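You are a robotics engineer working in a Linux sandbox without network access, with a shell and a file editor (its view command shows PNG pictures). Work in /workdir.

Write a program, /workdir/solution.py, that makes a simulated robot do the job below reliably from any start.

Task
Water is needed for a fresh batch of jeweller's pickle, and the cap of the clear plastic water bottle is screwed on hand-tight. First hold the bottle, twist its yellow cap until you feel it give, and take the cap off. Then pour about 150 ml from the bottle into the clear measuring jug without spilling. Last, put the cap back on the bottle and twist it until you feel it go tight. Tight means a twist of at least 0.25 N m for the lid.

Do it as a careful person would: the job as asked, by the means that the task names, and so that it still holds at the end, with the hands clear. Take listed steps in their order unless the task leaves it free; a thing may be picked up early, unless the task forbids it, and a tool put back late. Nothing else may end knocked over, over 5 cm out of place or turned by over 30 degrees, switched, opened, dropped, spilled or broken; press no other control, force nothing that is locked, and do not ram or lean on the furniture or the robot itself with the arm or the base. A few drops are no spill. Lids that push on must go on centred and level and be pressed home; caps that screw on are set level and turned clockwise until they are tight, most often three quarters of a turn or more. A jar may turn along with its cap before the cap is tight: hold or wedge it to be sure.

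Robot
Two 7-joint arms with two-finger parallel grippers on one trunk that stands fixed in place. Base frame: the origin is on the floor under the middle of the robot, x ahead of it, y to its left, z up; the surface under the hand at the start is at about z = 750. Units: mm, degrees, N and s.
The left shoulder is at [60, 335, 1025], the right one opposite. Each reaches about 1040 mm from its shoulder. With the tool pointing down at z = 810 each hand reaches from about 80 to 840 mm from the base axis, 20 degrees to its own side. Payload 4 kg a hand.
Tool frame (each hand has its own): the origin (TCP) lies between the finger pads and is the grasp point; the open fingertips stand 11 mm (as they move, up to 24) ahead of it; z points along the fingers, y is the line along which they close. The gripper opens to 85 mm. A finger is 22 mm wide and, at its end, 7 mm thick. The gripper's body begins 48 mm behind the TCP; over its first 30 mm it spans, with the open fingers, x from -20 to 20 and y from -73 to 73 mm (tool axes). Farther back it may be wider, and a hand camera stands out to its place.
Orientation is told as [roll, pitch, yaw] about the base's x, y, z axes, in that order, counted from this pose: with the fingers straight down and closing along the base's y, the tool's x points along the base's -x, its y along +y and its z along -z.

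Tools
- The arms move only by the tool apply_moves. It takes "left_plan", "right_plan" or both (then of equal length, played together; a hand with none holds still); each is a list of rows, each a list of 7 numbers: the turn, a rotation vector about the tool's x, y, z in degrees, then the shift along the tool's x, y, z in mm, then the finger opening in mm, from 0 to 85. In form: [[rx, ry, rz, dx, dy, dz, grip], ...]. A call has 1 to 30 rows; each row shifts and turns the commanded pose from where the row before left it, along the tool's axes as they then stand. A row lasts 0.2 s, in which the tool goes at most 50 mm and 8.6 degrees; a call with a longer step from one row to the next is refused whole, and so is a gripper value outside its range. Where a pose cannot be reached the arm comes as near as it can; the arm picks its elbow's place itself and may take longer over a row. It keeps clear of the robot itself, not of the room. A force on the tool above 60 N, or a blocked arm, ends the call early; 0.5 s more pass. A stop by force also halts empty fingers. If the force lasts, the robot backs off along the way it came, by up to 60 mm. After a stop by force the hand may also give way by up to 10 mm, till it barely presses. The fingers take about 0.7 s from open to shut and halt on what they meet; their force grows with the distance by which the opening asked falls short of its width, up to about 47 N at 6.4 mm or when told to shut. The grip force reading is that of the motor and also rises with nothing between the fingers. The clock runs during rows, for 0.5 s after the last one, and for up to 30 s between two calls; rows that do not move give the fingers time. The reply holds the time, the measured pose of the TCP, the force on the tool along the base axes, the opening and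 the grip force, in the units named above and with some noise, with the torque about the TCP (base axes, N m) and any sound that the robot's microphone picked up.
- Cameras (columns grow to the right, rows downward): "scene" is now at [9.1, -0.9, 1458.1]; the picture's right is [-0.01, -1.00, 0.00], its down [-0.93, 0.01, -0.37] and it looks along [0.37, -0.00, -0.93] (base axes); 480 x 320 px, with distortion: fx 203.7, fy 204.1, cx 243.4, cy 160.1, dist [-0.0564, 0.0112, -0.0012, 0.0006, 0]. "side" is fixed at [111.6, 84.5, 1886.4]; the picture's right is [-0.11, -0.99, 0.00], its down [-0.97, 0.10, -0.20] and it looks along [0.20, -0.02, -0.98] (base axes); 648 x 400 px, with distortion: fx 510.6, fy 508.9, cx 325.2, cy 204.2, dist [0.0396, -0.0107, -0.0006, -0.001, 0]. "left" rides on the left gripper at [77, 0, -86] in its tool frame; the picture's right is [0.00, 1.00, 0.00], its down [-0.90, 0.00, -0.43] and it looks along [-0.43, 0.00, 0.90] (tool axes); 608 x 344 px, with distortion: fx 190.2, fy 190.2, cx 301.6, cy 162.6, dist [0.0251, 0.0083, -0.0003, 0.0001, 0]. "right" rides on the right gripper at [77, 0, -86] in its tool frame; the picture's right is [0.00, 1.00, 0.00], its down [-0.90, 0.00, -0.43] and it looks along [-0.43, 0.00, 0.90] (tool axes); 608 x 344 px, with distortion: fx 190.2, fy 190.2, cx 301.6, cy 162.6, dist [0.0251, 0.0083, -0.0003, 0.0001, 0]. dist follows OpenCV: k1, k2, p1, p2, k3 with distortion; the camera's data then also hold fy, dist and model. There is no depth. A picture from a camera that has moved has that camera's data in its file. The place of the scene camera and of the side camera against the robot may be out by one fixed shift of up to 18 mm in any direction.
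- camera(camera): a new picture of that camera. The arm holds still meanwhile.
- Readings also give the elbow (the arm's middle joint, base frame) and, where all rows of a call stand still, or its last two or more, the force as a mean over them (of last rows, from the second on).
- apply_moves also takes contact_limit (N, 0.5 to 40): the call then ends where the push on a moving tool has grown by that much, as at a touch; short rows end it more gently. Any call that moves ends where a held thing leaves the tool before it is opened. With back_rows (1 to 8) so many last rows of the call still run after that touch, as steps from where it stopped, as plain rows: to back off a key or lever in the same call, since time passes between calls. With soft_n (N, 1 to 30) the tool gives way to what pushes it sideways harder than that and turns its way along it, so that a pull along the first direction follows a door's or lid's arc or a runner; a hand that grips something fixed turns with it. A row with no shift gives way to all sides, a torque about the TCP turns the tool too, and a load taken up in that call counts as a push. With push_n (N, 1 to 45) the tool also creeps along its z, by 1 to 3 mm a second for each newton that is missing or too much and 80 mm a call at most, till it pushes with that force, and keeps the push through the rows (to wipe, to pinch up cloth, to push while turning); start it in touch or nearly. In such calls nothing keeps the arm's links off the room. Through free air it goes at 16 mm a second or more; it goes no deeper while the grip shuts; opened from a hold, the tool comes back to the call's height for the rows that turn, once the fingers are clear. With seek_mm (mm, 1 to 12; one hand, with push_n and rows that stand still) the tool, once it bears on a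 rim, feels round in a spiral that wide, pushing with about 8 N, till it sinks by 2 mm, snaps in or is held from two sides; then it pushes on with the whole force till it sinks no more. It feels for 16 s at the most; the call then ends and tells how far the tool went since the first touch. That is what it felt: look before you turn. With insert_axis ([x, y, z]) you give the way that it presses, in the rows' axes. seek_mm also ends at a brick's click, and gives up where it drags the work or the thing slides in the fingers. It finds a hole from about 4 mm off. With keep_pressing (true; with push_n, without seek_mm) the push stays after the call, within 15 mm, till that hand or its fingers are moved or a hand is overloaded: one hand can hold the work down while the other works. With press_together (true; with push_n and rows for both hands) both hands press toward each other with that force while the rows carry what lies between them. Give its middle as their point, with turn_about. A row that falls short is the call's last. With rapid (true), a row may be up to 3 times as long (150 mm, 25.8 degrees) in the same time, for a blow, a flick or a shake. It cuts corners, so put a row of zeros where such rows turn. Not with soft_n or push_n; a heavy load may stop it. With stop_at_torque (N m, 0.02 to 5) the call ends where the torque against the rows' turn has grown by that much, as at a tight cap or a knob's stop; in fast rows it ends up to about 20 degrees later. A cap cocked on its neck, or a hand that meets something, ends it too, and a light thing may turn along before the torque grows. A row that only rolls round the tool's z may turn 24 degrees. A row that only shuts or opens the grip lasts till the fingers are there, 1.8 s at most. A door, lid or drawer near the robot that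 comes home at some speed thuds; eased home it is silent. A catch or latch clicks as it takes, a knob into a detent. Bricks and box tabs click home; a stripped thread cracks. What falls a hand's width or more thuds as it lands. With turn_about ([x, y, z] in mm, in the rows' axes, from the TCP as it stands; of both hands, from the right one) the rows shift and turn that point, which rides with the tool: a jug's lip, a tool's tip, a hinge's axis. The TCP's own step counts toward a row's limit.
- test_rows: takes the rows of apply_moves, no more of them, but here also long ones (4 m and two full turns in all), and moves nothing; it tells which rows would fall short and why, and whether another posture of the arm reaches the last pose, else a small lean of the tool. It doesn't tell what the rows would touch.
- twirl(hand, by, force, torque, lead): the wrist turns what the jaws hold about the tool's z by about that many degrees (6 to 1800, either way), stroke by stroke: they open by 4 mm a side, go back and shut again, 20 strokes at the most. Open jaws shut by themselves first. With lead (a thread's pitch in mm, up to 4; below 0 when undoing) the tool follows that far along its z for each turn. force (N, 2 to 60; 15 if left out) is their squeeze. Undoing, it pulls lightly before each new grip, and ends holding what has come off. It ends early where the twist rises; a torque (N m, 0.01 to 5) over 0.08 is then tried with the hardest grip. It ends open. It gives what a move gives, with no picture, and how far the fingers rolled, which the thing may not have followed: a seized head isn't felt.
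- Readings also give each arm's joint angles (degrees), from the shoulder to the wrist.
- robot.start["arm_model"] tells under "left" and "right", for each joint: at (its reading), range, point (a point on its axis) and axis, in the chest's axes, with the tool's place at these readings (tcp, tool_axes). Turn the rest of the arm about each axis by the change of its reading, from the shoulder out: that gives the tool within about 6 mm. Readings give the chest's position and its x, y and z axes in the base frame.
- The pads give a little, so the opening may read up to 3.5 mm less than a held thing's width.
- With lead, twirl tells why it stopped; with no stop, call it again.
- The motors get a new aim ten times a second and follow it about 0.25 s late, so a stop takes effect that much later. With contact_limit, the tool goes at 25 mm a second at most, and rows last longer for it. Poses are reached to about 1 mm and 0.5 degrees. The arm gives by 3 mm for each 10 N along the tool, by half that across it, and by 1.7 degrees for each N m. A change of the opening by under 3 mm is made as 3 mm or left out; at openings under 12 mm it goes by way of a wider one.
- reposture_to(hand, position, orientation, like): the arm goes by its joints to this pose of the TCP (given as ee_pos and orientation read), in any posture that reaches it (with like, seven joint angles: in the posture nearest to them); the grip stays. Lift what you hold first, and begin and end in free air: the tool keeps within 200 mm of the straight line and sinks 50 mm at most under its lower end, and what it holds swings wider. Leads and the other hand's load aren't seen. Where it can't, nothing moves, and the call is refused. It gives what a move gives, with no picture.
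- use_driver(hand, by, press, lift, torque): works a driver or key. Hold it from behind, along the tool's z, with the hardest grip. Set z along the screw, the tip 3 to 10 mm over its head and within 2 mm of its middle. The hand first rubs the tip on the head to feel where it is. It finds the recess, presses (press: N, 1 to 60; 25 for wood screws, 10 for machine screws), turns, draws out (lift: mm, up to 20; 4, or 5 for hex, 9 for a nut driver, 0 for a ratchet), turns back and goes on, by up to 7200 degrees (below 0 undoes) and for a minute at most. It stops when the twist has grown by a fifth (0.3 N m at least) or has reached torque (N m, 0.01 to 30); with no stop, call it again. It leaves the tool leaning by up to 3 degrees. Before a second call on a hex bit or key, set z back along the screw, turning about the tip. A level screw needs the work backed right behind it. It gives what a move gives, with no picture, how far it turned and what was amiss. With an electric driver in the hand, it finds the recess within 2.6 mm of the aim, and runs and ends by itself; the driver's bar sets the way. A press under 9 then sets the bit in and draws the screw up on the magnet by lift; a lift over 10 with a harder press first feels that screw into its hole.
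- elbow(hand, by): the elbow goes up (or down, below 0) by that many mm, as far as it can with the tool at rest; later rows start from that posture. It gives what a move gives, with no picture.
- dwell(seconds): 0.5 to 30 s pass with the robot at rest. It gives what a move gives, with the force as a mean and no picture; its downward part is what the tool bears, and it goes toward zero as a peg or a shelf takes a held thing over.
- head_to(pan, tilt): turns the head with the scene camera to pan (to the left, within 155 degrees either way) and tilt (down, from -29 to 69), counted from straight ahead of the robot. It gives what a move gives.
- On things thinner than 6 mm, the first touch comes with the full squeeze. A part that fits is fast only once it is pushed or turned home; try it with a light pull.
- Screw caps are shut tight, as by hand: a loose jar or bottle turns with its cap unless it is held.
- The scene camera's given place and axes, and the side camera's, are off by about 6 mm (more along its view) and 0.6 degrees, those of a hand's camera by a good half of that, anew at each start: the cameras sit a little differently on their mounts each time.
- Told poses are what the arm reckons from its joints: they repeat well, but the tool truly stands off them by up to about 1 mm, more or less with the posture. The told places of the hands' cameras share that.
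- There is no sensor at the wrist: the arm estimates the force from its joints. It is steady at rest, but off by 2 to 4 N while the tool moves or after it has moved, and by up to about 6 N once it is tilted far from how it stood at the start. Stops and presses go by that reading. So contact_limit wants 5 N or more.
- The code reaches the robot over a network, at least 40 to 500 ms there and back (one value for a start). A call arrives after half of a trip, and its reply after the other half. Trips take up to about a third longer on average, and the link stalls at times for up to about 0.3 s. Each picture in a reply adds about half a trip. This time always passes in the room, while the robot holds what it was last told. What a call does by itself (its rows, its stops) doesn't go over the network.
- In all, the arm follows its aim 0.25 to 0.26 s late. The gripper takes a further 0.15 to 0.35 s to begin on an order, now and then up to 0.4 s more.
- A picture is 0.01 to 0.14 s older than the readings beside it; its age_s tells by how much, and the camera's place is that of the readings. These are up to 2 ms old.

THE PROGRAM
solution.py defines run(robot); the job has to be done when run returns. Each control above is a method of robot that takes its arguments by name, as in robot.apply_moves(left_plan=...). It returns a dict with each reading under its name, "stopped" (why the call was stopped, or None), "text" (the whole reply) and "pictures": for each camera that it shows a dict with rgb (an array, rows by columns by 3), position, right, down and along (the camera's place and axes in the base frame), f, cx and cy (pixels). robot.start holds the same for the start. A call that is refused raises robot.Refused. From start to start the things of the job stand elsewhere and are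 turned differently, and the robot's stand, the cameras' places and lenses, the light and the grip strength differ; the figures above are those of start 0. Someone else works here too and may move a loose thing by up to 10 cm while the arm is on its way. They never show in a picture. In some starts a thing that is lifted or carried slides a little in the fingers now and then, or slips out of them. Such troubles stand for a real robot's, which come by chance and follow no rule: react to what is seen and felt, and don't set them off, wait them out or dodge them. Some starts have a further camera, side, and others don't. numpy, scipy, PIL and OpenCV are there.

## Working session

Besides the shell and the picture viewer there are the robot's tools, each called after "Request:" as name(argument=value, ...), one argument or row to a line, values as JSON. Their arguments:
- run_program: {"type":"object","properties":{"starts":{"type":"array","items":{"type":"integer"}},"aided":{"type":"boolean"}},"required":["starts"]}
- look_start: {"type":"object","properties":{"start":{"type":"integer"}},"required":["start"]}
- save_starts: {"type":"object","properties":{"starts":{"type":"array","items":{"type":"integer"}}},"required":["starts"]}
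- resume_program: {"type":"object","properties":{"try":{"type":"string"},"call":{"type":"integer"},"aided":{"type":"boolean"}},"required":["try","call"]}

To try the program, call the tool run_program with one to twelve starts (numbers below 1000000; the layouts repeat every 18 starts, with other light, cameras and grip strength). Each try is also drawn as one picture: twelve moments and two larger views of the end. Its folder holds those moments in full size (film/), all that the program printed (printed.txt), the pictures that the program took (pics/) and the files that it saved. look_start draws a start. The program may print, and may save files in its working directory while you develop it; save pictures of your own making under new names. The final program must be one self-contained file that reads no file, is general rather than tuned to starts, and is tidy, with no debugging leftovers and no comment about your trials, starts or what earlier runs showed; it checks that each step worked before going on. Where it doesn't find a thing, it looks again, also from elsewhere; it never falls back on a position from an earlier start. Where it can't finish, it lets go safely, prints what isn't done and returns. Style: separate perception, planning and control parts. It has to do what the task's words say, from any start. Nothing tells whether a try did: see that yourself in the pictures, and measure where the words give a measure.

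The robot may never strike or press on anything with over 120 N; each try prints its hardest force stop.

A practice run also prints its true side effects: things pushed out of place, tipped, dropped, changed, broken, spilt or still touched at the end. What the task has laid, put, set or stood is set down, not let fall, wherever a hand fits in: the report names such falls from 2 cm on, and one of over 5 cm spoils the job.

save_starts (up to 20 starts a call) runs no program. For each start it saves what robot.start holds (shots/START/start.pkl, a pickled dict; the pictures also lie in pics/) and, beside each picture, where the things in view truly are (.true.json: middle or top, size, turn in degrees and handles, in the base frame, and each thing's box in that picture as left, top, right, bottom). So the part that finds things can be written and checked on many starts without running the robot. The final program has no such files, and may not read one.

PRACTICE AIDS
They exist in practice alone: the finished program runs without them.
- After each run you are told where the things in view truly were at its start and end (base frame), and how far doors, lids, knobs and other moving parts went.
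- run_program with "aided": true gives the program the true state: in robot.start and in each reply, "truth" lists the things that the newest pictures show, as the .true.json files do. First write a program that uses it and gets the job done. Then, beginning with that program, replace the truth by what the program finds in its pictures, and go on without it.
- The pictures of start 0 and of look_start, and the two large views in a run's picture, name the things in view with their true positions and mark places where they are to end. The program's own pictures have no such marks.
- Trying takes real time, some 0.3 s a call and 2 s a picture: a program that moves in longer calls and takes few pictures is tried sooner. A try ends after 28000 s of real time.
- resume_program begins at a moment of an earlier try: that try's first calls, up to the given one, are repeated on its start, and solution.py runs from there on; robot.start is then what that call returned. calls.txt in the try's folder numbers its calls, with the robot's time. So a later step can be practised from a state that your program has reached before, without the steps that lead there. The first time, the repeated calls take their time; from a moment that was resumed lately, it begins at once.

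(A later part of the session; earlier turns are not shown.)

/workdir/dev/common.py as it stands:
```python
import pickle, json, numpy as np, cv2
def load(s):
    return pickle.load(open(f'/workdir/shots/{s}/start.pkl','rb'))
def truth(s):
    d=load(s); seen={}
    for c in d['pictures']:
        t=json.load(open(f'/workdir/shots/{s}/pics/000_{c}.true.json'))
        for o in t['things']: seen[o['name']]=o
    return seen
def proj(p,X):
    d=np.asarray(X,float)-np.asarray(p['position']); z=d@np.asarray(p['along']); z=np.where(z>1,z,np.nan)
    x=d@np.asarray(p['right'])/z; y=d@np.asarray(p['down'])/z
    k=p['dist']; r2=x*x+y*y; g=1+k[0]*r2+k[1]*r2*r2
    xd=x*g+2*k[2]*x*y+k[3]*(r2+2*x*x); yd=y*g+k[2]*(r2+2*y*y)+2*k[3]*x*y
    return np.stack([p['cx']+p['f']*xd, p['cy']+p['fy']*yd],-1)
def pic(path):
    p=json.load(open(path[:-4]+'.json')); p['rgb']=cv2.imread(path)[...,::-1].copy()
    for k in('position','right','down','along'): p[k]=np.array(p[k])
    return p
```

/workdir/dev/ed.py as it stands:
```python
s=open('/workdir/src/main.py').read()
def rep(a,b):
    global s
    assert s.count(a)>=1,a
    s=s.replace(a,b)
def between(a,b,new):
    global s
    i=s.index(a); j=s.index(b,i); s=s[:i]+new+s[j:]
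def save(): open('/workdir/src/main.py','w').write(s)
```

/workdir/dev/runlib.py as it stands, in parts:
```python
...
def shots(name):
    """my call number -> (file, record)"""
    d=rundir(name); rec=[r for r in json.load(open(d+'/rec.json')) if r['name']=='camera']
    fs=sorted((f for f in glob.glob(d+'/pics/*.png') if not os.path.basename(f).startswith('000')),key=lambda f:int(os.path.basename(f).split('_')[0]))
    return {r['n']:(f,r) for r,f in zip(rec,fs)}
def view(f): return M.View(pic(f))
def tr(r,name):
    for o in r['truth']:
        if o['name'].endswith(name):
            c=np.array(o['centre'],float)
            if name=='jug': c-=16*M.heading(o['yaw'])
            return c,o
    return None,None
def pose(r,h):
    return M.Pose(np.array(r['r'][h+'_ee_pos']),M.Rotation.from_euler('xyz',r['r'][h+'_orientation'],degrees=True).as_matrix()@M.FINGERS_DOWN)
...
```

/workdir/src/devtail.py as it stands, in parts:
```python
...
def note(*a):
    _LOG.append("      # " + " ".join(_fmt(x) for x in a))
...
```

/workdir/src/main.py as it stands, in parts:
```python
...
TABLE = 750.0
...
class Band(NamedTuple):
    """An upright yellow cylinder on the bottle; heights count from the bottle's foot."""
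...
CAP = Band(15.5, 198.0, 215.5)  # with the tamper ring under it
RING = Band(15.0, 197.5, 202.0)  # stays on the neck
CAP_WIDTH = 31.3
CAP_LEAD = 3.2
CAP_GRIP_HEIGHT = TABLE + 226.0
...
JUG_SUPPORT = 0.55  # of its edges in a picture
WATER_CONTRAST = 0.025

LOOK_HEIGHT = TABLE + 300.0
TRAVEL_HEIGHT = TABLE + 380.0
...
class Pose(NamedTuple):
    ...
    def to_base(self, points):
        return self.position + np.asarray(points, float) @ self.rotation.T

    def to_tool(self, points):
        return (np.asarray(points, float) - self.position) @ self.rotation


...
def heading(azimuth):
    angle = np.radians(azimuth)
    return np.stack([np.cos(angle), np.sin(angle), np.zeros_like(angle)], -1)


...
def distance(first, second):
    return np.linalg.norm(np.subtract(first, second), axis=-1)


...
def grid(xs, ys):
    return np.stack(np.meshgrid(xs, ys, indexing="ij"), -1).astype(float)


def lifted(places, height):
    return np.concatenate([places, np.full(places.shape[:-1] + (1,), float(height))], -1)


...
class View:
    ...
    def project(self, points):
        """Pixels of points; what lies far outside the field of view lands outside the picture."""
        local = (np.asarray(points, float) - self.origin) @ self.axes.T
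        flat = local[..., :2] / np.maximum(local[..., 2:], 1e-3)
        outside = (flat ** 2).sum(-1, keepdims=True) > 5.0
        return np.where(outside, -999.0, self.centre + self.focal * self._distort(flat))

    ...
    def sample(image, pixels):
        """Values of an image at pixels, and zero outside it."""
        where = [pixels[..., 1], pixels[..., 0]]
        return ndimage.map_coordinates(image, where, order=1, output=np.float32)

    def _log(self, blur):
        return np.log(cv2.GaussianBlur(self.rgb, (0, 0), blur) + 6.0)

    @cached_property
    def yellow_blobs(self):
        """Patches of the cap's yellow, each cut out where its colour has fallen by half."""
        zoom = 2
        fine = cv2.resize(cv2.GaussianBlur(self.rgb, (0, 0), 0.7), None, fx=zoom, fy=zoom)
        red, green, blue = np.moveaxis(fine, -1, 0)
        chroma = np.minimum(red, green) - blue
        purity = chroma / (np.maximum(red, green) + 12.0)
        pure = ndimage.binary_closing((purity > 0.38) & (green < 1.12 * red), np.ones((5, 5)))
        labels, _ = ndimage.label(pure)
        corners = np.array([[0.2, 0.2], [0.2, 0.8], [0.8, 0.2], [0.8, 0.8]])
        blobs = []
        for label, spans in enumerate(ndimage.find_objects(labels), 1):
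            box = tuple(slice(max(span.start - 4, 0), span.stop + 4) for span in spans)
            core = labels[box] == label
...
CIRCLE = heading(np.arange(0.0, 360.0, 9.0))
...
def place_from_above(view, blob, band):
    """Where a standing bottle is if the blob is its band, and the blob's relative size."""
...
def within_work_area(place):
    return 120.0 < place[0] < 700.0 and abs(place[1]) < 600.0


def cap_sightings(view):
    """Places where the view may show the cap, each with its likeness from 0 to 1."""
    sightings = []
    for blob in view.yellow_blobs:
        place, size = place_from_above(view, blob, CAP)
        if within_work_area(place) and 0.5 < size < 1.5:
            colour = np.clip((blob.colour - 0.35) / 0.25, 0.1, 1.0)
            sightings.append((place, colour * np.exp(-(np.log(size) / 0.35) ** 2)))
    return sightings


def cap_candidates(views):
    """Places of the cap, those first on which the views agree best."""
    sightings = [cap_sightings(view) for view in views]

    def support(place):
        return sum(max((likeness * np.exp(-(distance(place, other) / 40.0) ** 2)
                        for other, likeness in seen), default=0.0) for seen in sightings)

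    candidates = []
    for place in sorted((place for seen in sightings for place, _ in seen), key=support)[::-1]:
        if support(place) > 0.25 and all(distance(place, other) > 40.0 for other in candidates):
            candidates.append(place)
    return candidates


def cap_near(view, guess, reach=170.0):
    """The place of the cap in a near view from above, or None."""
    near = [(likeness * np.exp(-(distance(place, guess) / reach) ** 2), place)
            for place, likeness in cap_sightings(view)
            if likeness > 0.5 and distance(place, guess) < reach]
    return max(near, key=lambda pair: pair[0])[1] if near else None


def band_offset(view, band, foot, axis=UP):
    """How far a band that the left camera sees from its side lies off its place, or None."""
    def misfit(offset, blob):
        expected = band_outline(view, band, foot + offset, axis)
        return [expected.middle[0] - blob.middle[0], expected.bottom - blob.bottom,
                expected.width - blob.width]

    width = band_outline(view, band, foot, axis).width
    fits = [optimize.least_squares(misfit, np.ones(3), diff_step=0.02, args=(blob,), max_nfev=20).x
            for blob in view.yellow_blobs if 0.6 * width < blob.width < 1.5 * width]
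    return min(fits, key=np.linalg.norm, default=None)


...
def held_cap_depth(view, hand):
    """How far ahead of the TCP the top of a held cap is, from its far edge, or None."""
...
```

```bash
cd /workdir/src && cat > /tmp/e.py <<'E'
from ed import *
rep('''RING = Band(15.0, 197.5, 202.0)  # stays on the neck
''','''RING = Band(15.0, 197.5, 202.0)  # stays on the neck
LOOSE_CAP = Band(15.5, 0.0, 12.5)  # lying on the table
''')
rep('''    @cached_property
    def yellow_blobs(self):''','''    @cached_property
    def yellowness(self):
        red, green, blue = np.moveaxis(cv2.GaussianBlur(self.rgb, (0, 0), 0.7), -1, 0)
        return (np.minimum(red, green) - blue) / (np.maximum(red, green) + 12.0)

    @cached_property
    def yellow_blobs(self):''')
between('def cap_sightings(view):','def cap_candidates(views):','''def cap_sightings(view, band):
    """Places where the view may show the cap, each with its likeness from 0 to 1."""
    sightings = []
    for blob in view.yellow_blobs:
        place, size = place_from_above(view, blob, band)
        if within_work_area(place) and 0.5 < size < 1.5:
            colour = np.clip((blob.colour - 0.35) / 0.25, 0.1, 1.0)
            sightings.append((place, colour * np.exp(-(np.log(size) / 0.35) ** 2)))
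    return sightings


''')
rep('def cap_candidates(views):','def cap_candidates(views, band):')
rep('[cap_sightings(view) for view in views]','[cap_sightings(view, band) for view in views]')
between('def cap_near(view, guess','def band_offset(','''def cap_near(view, guess, band=CAP, reach=170.0):
    """The place of the cap in a near view from above, or None."""
    near = [(likeness * np.exp(-(distance(place, guess) / reach) ** 2), place)
            for place, likeness in cap_sightings(view, band)
            if likeness > 0.5 and distance(place, guess) < reach]
    return max(near, key=lambda pair: pair[0])[1] if near else None


def loose_cap_near(view, guess):
    return cap_near(view, guess, LOOSE_CAP)


def neck_near(view, guess):
    """The place of the open neck in a near view from above, by its thin ring, or None."""
    steps = np.arange(-24.0, 24.1, 0.4)
    places = guess + grid(steps, steps)
    middles = lifted(places, TABLE + (RING.bottom + RING.top) / 2)[..., None, :]
    on_ring, outside = (view.sample(view.yellowness, view.project(middles + radius * CIRCLE)).mean(-1)
                        for radius in (RING.radius - 0.7, RING.radius + 3.0))
    score = on_ring - outside
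    best = np.unravel_index(np.argmax(score), score.shape)
    note("neck", score[best])
    return places[best] if score[best] > RING_CONTRAST else None


''')
rep('WATER_CONTRAST = 0.025\n','WATER_CONTRAST = 0.025\nRING_CONTRAST = 0.08\n')
save()
E
PYTHONPATH=../dev python3 /tmp/e.py; cd ../dev; cat > t12.py <<'E'
from runlib import *
import time
sc=[]
M.note=lambda *a:sc.append(a[1])
for d in sorted(glob.glob('/workdir/runs/013*')+glob.glob('/workdir/runs/01[01]*')+glob.glob('/workdir/runs/009*')):
    try: S=shots(d)
    except Exception: continue
    E=None; prev=[]
    for n,(f,r) in S.items():
        if r['camera']!='right': continue
        P=pose(r,'right'); c,o=tr(r,'bottle')
        if c is None or M.distance(P.position[:2],c[:2])>30: continue
        v=view(f)
        if r['r']['right_width']>60 and P.position[2]>1030:
            p=M.cap_near(v,c[:2]); l,_=tr(r,'lid')
            if p is not None and l is not None: prev.append((p-l[:2])@P.rotation[:2,:2])
        if abs(r['r']['right_width']-31)<2 and P.position[2]>1030:
            t=time.time(); p=M.neck_near(v,c[:2])
            print(d[-11:],n,P.position[2],'score %.2f'%sc[-1],None if p is None else ((p-c[:2])@P.rotation[:2,:2]).round(1),'cap err',np.mean(prev,0).round(1),'t',o['tilt'],'%.1fs'%(time.time()-t))
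E
python3 t12.py
```

```text
013_start10 113 1049.5 score 0.19 [-2.3 -0.4] cap err [-2.7 -0. ] t 0 0.2s
013_start11 122 1050.0 score 0.16 [ 1.4 -0.2] cap err [-0.5  0.1] t 0 0.1s
013_start22 84 1050.0 score 0.19 [ 3.2 -0.7] cap err [ 1.9 -1.5] t 0 0.1s
/013_start4 112 1049.4 score 0.19 [-1.7 -0.7] cap err [-2.8 -1.3] t 1 0.1s
/013_start4 119 1049.9 score 0.17 [-1.4 -0.4] cap err [-2.8 -1.3] t 0 0.1s
/013_start4 126 1050.4 score 0.14 [-0.6 -0. ] cap err [-2.8 -1.3] t 0 0.2s
/013_start8 96 1049.9 score 0.17 [-1.1 -2.8] cap err [-1.7 -2.6] t 0 0.1s
```

```bash
cd /workdir/dev; cat > t13.py <<'E'
from runlib import *
from scipy import ndimage
M.note=lambda *a:None
def depth2(view,hand,thr):
    depths=np.arange(-25,40,0.25)
    # the far edge of the top, at each depth
    arc=M.heading(np.arange(160.,201.,5.))*M.CAP.radius
    pts=hand.to_base(arc+depths[:,None,None]*M.UP)
    prof=view.sample(view.yellowness,view.project(pts)).mean(-1)
    return depths,prof
ims=[]
import matplotlib; matplotlib.use('Agg'); import matplotlib.pyplot as plt
fig,ax=plt.subplots(3,4,figsize=(15,9)); k=0
for d in sorted(glob.glob('/workdir/runs/013*')+glob.glob('/workdir/runs/011*')):
    try: S=shots(d)
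    except Exception: continue
    used=False
    for n,(f,r) in S.items():
        if r['camera']=='right' and abs(r['r']['right_width']-31)<2 and k<12:
            v=view(f); P=pose(r,'right'); c,o=tr(r,'lid')
            if c is None: continue
            D,p=depth2(v,P,0.2); ax.flat[k].plot(D-(P.to_tool(c)[2]-6),p,lw=.8); ax.flat[k].set_title(d[-11:]); ax.flat[k].set_xlim(-15,25); used=True
    k+=used
plt.tight_layout(); plt.savefig('m0.png',dpi=80)
E
python3 t13.py
```

```text
Traceback (most recent call last):
  File "/workdir/dev/t13.py", line 12, in <module>
    import matplotlib; matplotlib.use('Agg'); import matplotlib.pyplot as plt
    ^^^^^^^^^^^^^^^^^
ModuleNotFoundError: No module named 'matplotlib'
```

View /workdir/dev/m0.png

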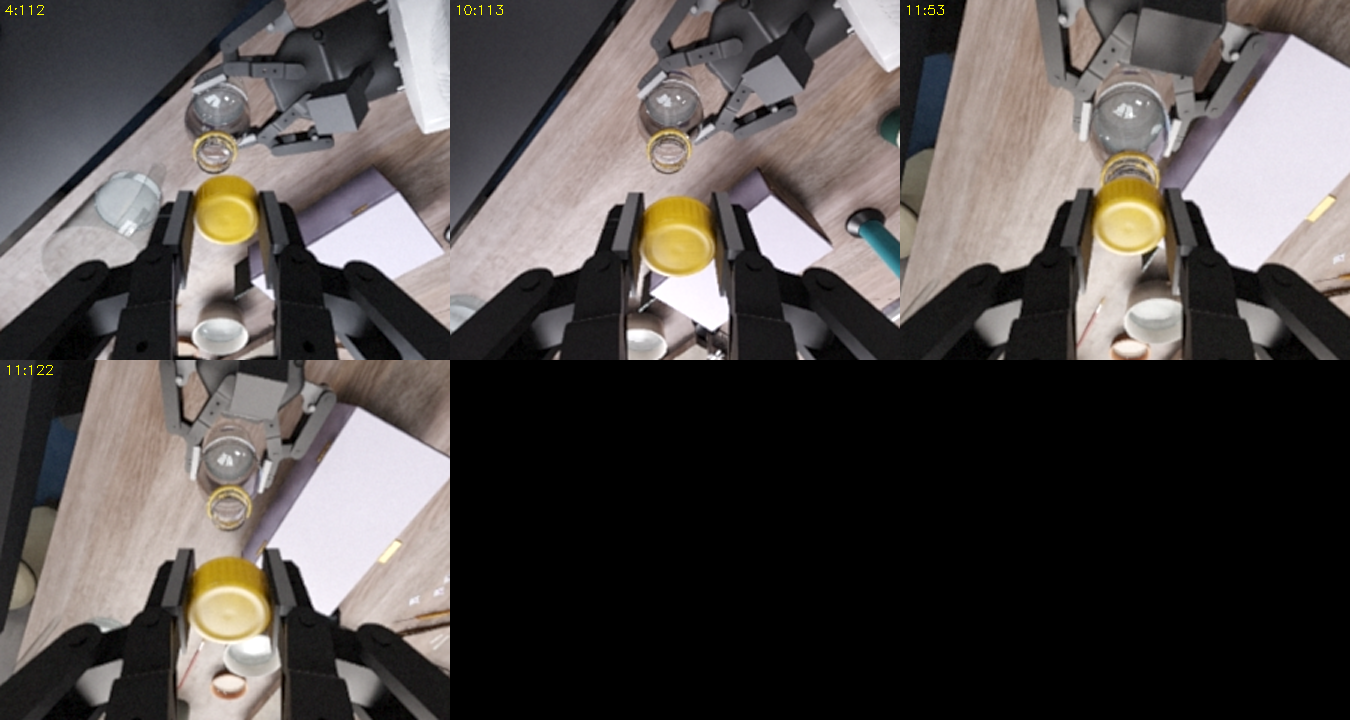

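```bash
cd /workdir/dev; cat > t13.py <<'E'
from runlib import *
from scipy import ndimage
M.note=lambda *a:None
def depth2(view,hand):
    depths=np.arange(-25,30,0.25)
    arc=M.heading(np.arange(160.,201.,5.))*M.CAP.radius
    y=view.sample(view.yellowness,view.project(hand.to_base(arc+depths[:,None,None]*M.UP))).mean(-1)
    rise=ndimage.gaussian_filter1d(np.minimum(y,0.35),4,order=1)
    ok=ndimage.minimum_filter1d(y,17,origin=0)
    return depths[np.argmax(rise)],rise.max()*10,y
for d in sorted(glob.glob('/workdir/runs/013*')+glob.glob('/workdir/runs/011*')):
    try: S=shots(d)
    except Exception: continue
    o=''
    for n,(f,r) in S.items():
        if r['camera']=='right' and abs(r['r']['right_width']-31)<2:
            v=view(f); P=pose(r,'right'); c,_=tr(r,'lid')
            if c is None: continue
            D,p,y=depth2(v,P); t=P.to_tool(c)[2]-6; h=M.held_cap_depth(v,P)
            o+=' %.0f:%.1f/%.1f(%.2f)'%(t,D-t,(h or 99)-t,p)
    print(d[-11:],o)
E
python3 t13.py
```

```text
011_start10  10:-4.6/-3.3(0.31) 10:-3.7/-2.2(0.74) 10:-3.7/-2.2(0.74) 10:-4.0/-2.3(0.75) 10:-4.0/-2.3(0.74) 11:-4.7/-3.5(0.30)
011_start11  10:0.3/0.4(0.19) 9:-2.0/0.0(0.63) 10:-3.1/-1.3(0.62) 10:-3.1/-1.3(0.62) 10:-3.1/-1.3(0.63) 10:0.8/0.8(0.19)
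011_start12  10:-4.5/-4.6(0.23) 11:-4.9/-2.9(0.53) 11:-5.0/-3.4(0.52) 11:-5.0/-3.0(0.53) 11:-4.5/-4.6(0.22)
011_start16  10:2.0/1.6(0.20) 9:-0.8/1.1(0.51) 9:-0.9/1.1(0.50) 9:-0.8/1.1(0.50) 9:2.3/1.5(0.20)
011_start17 
011_start19  10:4.1/4.4(0.17) 10:-19.0/3.7(0.38) 10:-18.9/3.4(0.37) 10:-18.9/3.2(0.37) 10:3.8/4.4(0.18)
011_start22  10:1.7/2.0(0.23) 10:-1.1/1.0(0.38) 10:-0.8/1.2(0.36) 10:-0.9/1.1(0.37) 10:1.8/2.1(0.23)
/011_start3  10:3.4/3.4(0.20) 10:3.9/4.8(0.22) 10:4.2/5.0(0.21) 10:4.2/5.0(0.20) 11:2.6/2.5(0.20)
011_start33  9:3.9/4.6(0.24) 9:5.6/6.6(0.23) 9:5.6/6.5(0.23) 9:5.6/6.7(0.23) 10:4.2/5.0(0.24)
011_start42  10:-0.6/0.7(0.29) 10:1.9/2.6(0.26) 10:2.2/2.6(0.25) 10:2.1/2.6(0.25) 9:-0.3/1.0(0.28)
/011_start8 
/011_start9 
013_start10  10:-5.0/-3.6(0.25) 5:-3.3/-1.8(0.76) 5:-3.4/-1.8(0.75) 5:-3.4/-1.8(0.76) 5:-3.3/-1.8(0.75) 5:-3.4/-1.8(0.76) -2:-3.2/-3.0(0.31)
013_start11  7:0.9/1.4(0.21) -1:-2.5/-0.8(0.63) -1:-2.3/-0.7(0.62) -1:-2.4/-0.6(0.64) -1:-2.5/-0.8(0.63) -1:-2.2/-0.6(0.63) -7:0.2/7.1(0.24)
013_start22  10:1.2/1.6(0.23) 10:-1.3/0.4(0.37) 10:-2.0/-0.1(0.39) 10:-2.0/-0.1(0.37) 10:-2.0/-0.1(0.37) 10:-2.0/-0.1(0.39) 10:0.7/1.4(0.22)
/013_start4  10:0.8/0.9(0.24) 12:-11.2/-0.1(0.35) 12:-11.2/-0.1(0.35) 12:-11.2/-0.1(0.35) 12:-2.0/-0.1(0.35) 12:-1.7/-0.0(0.35) 13:1.4/1.6(0.24) 13:1.1/1.5(0.24) 13:0.6/1.0(0.24)
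/013_start8  10:-4.5/-3.2(0.28) 10:-2.9/-1.6(0.62) 10:-2.8/-1.4(0.61) 10:-2.7/-1.4(0.60) 10:-2.8/-1.4(0.61) 10:-2.8/-1.3(0.63) 10:-3.1/-2.7(0.33)
/013_start9  10:-0.2/0.4(0.19) 9:-1.3/0.5(0.53) 9:-1.0/0.6(0.53) 9:-1.0/0.6(0.53) 10:-2.0/-0.2(0.53) 10:-2.0/-0.2(0.54)
```

```bash
cd /workdir/dev; sed -i 's/np.minimum(y,0.35)/np.clip(y,0.13,0.38)/; s/%.1f\/%.1f(%.2f).%(t,D-t,(h or 99)-t,p)/%.1f(%.2f)'"'"'%(t,D-t,p)/' t13.py; python3 t13.py
```

```text
011_start10  10:-3.4(0.20) 10:-2.7(0.24) 10:-2.7(0.24) 10:-3.0(0.24) 10:-3.0(0.24) 11:-3.4(0.20)
011_start11  10:0.6(0.20) 9:-1.3(0.24) 10:-2.1(0.24) 10:-2.3(0.24) 10:-2.1(0.24) 10:1.1(0.20)
011_start12  10:-4.0(0.21) 11:-4.1(0.24) 11:-4.3(0.24) 11:-4.3(0.24) 11:-4.0(0.21)
011_start16  10:2.5(0.18) 9:0.2(0.23) 9:0.1(0.23) 9:0.2(0.23) 9:3.0(0.18)
011_start17 
011_start19  10:4.6(0.18) 10:1.8(0.24) 10:2.1(0.23) 10:1.6(0.24) 10:4.6(0.18)
011_start22  10:2.2(0.21) 10:-0.3(0.24) 10:-0.1(0.24) 10:-0.4(0.24) 10:2.3(0.21)
/011_start3  10:3.9(0.20) 10:4.4(0.20) 10:4.7(0.20) 10:4.7(0.20) 11:3.1(0.20)
011_start33  9:4.4(0.22) 9:6.1(0.21) 9:6.1(0.21) 9:6.1(0.21) 10:4.7(0.22)
011_start42  10:0.2(0.21) 10:2.4(0.23) 10:2.5(0.22) 10:2.6(0.22) 9:0.4(0.21)
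/011_start8 
/011_start9 
013_start10  10:-3.5(0.18) 5:-2.3(0.24) 5:-2.4(0.24) 5:-2.4(0.24) 5:-2.3(0.24) 5:-2.4(0.24) -2:-2.5(0.23)
013_start11  7:1.1(0.21) -1:-1.7(0.24) -1:-1.6(0.24) -1:-1.6(0.24) -1:-1.7(0.24) -1:-1.5(0.24) -7:0.5(0.20)
013_start22  10:1.7(0.21) 10:-0.8(0.24) 10:-1.2(0.23) 10:-1.2(0.23) 10:-1.2(0.23) 10:-1.2(0.24) 10:1.2(0.21)
/013_start4  10:1.3(0.21) 12:-1.2(0.23) 12:-1.5(0.23) 12:-1.2(0.23) 12:-1.5(0.24) 12:-1.2(0.23) 13:1.9(0.21) 13:1.6(0.21) 13:1.1(0.21)
/013_start8  10:-4.0(0.23) 10:-1.7(0.24) 10:-1.3(0.24) 10:-1.5(0.24) 10:-1.3(0.24) 10:-1.3(0.23) 10:-2.4(0.22)
/013_start9  10:0.3(0.19) 9:-0.0(0.23) 9:-0.0(0.23) 9:-0.0(0.23) 10:-0.7(0.23) 10:-0.7(0.23)
```

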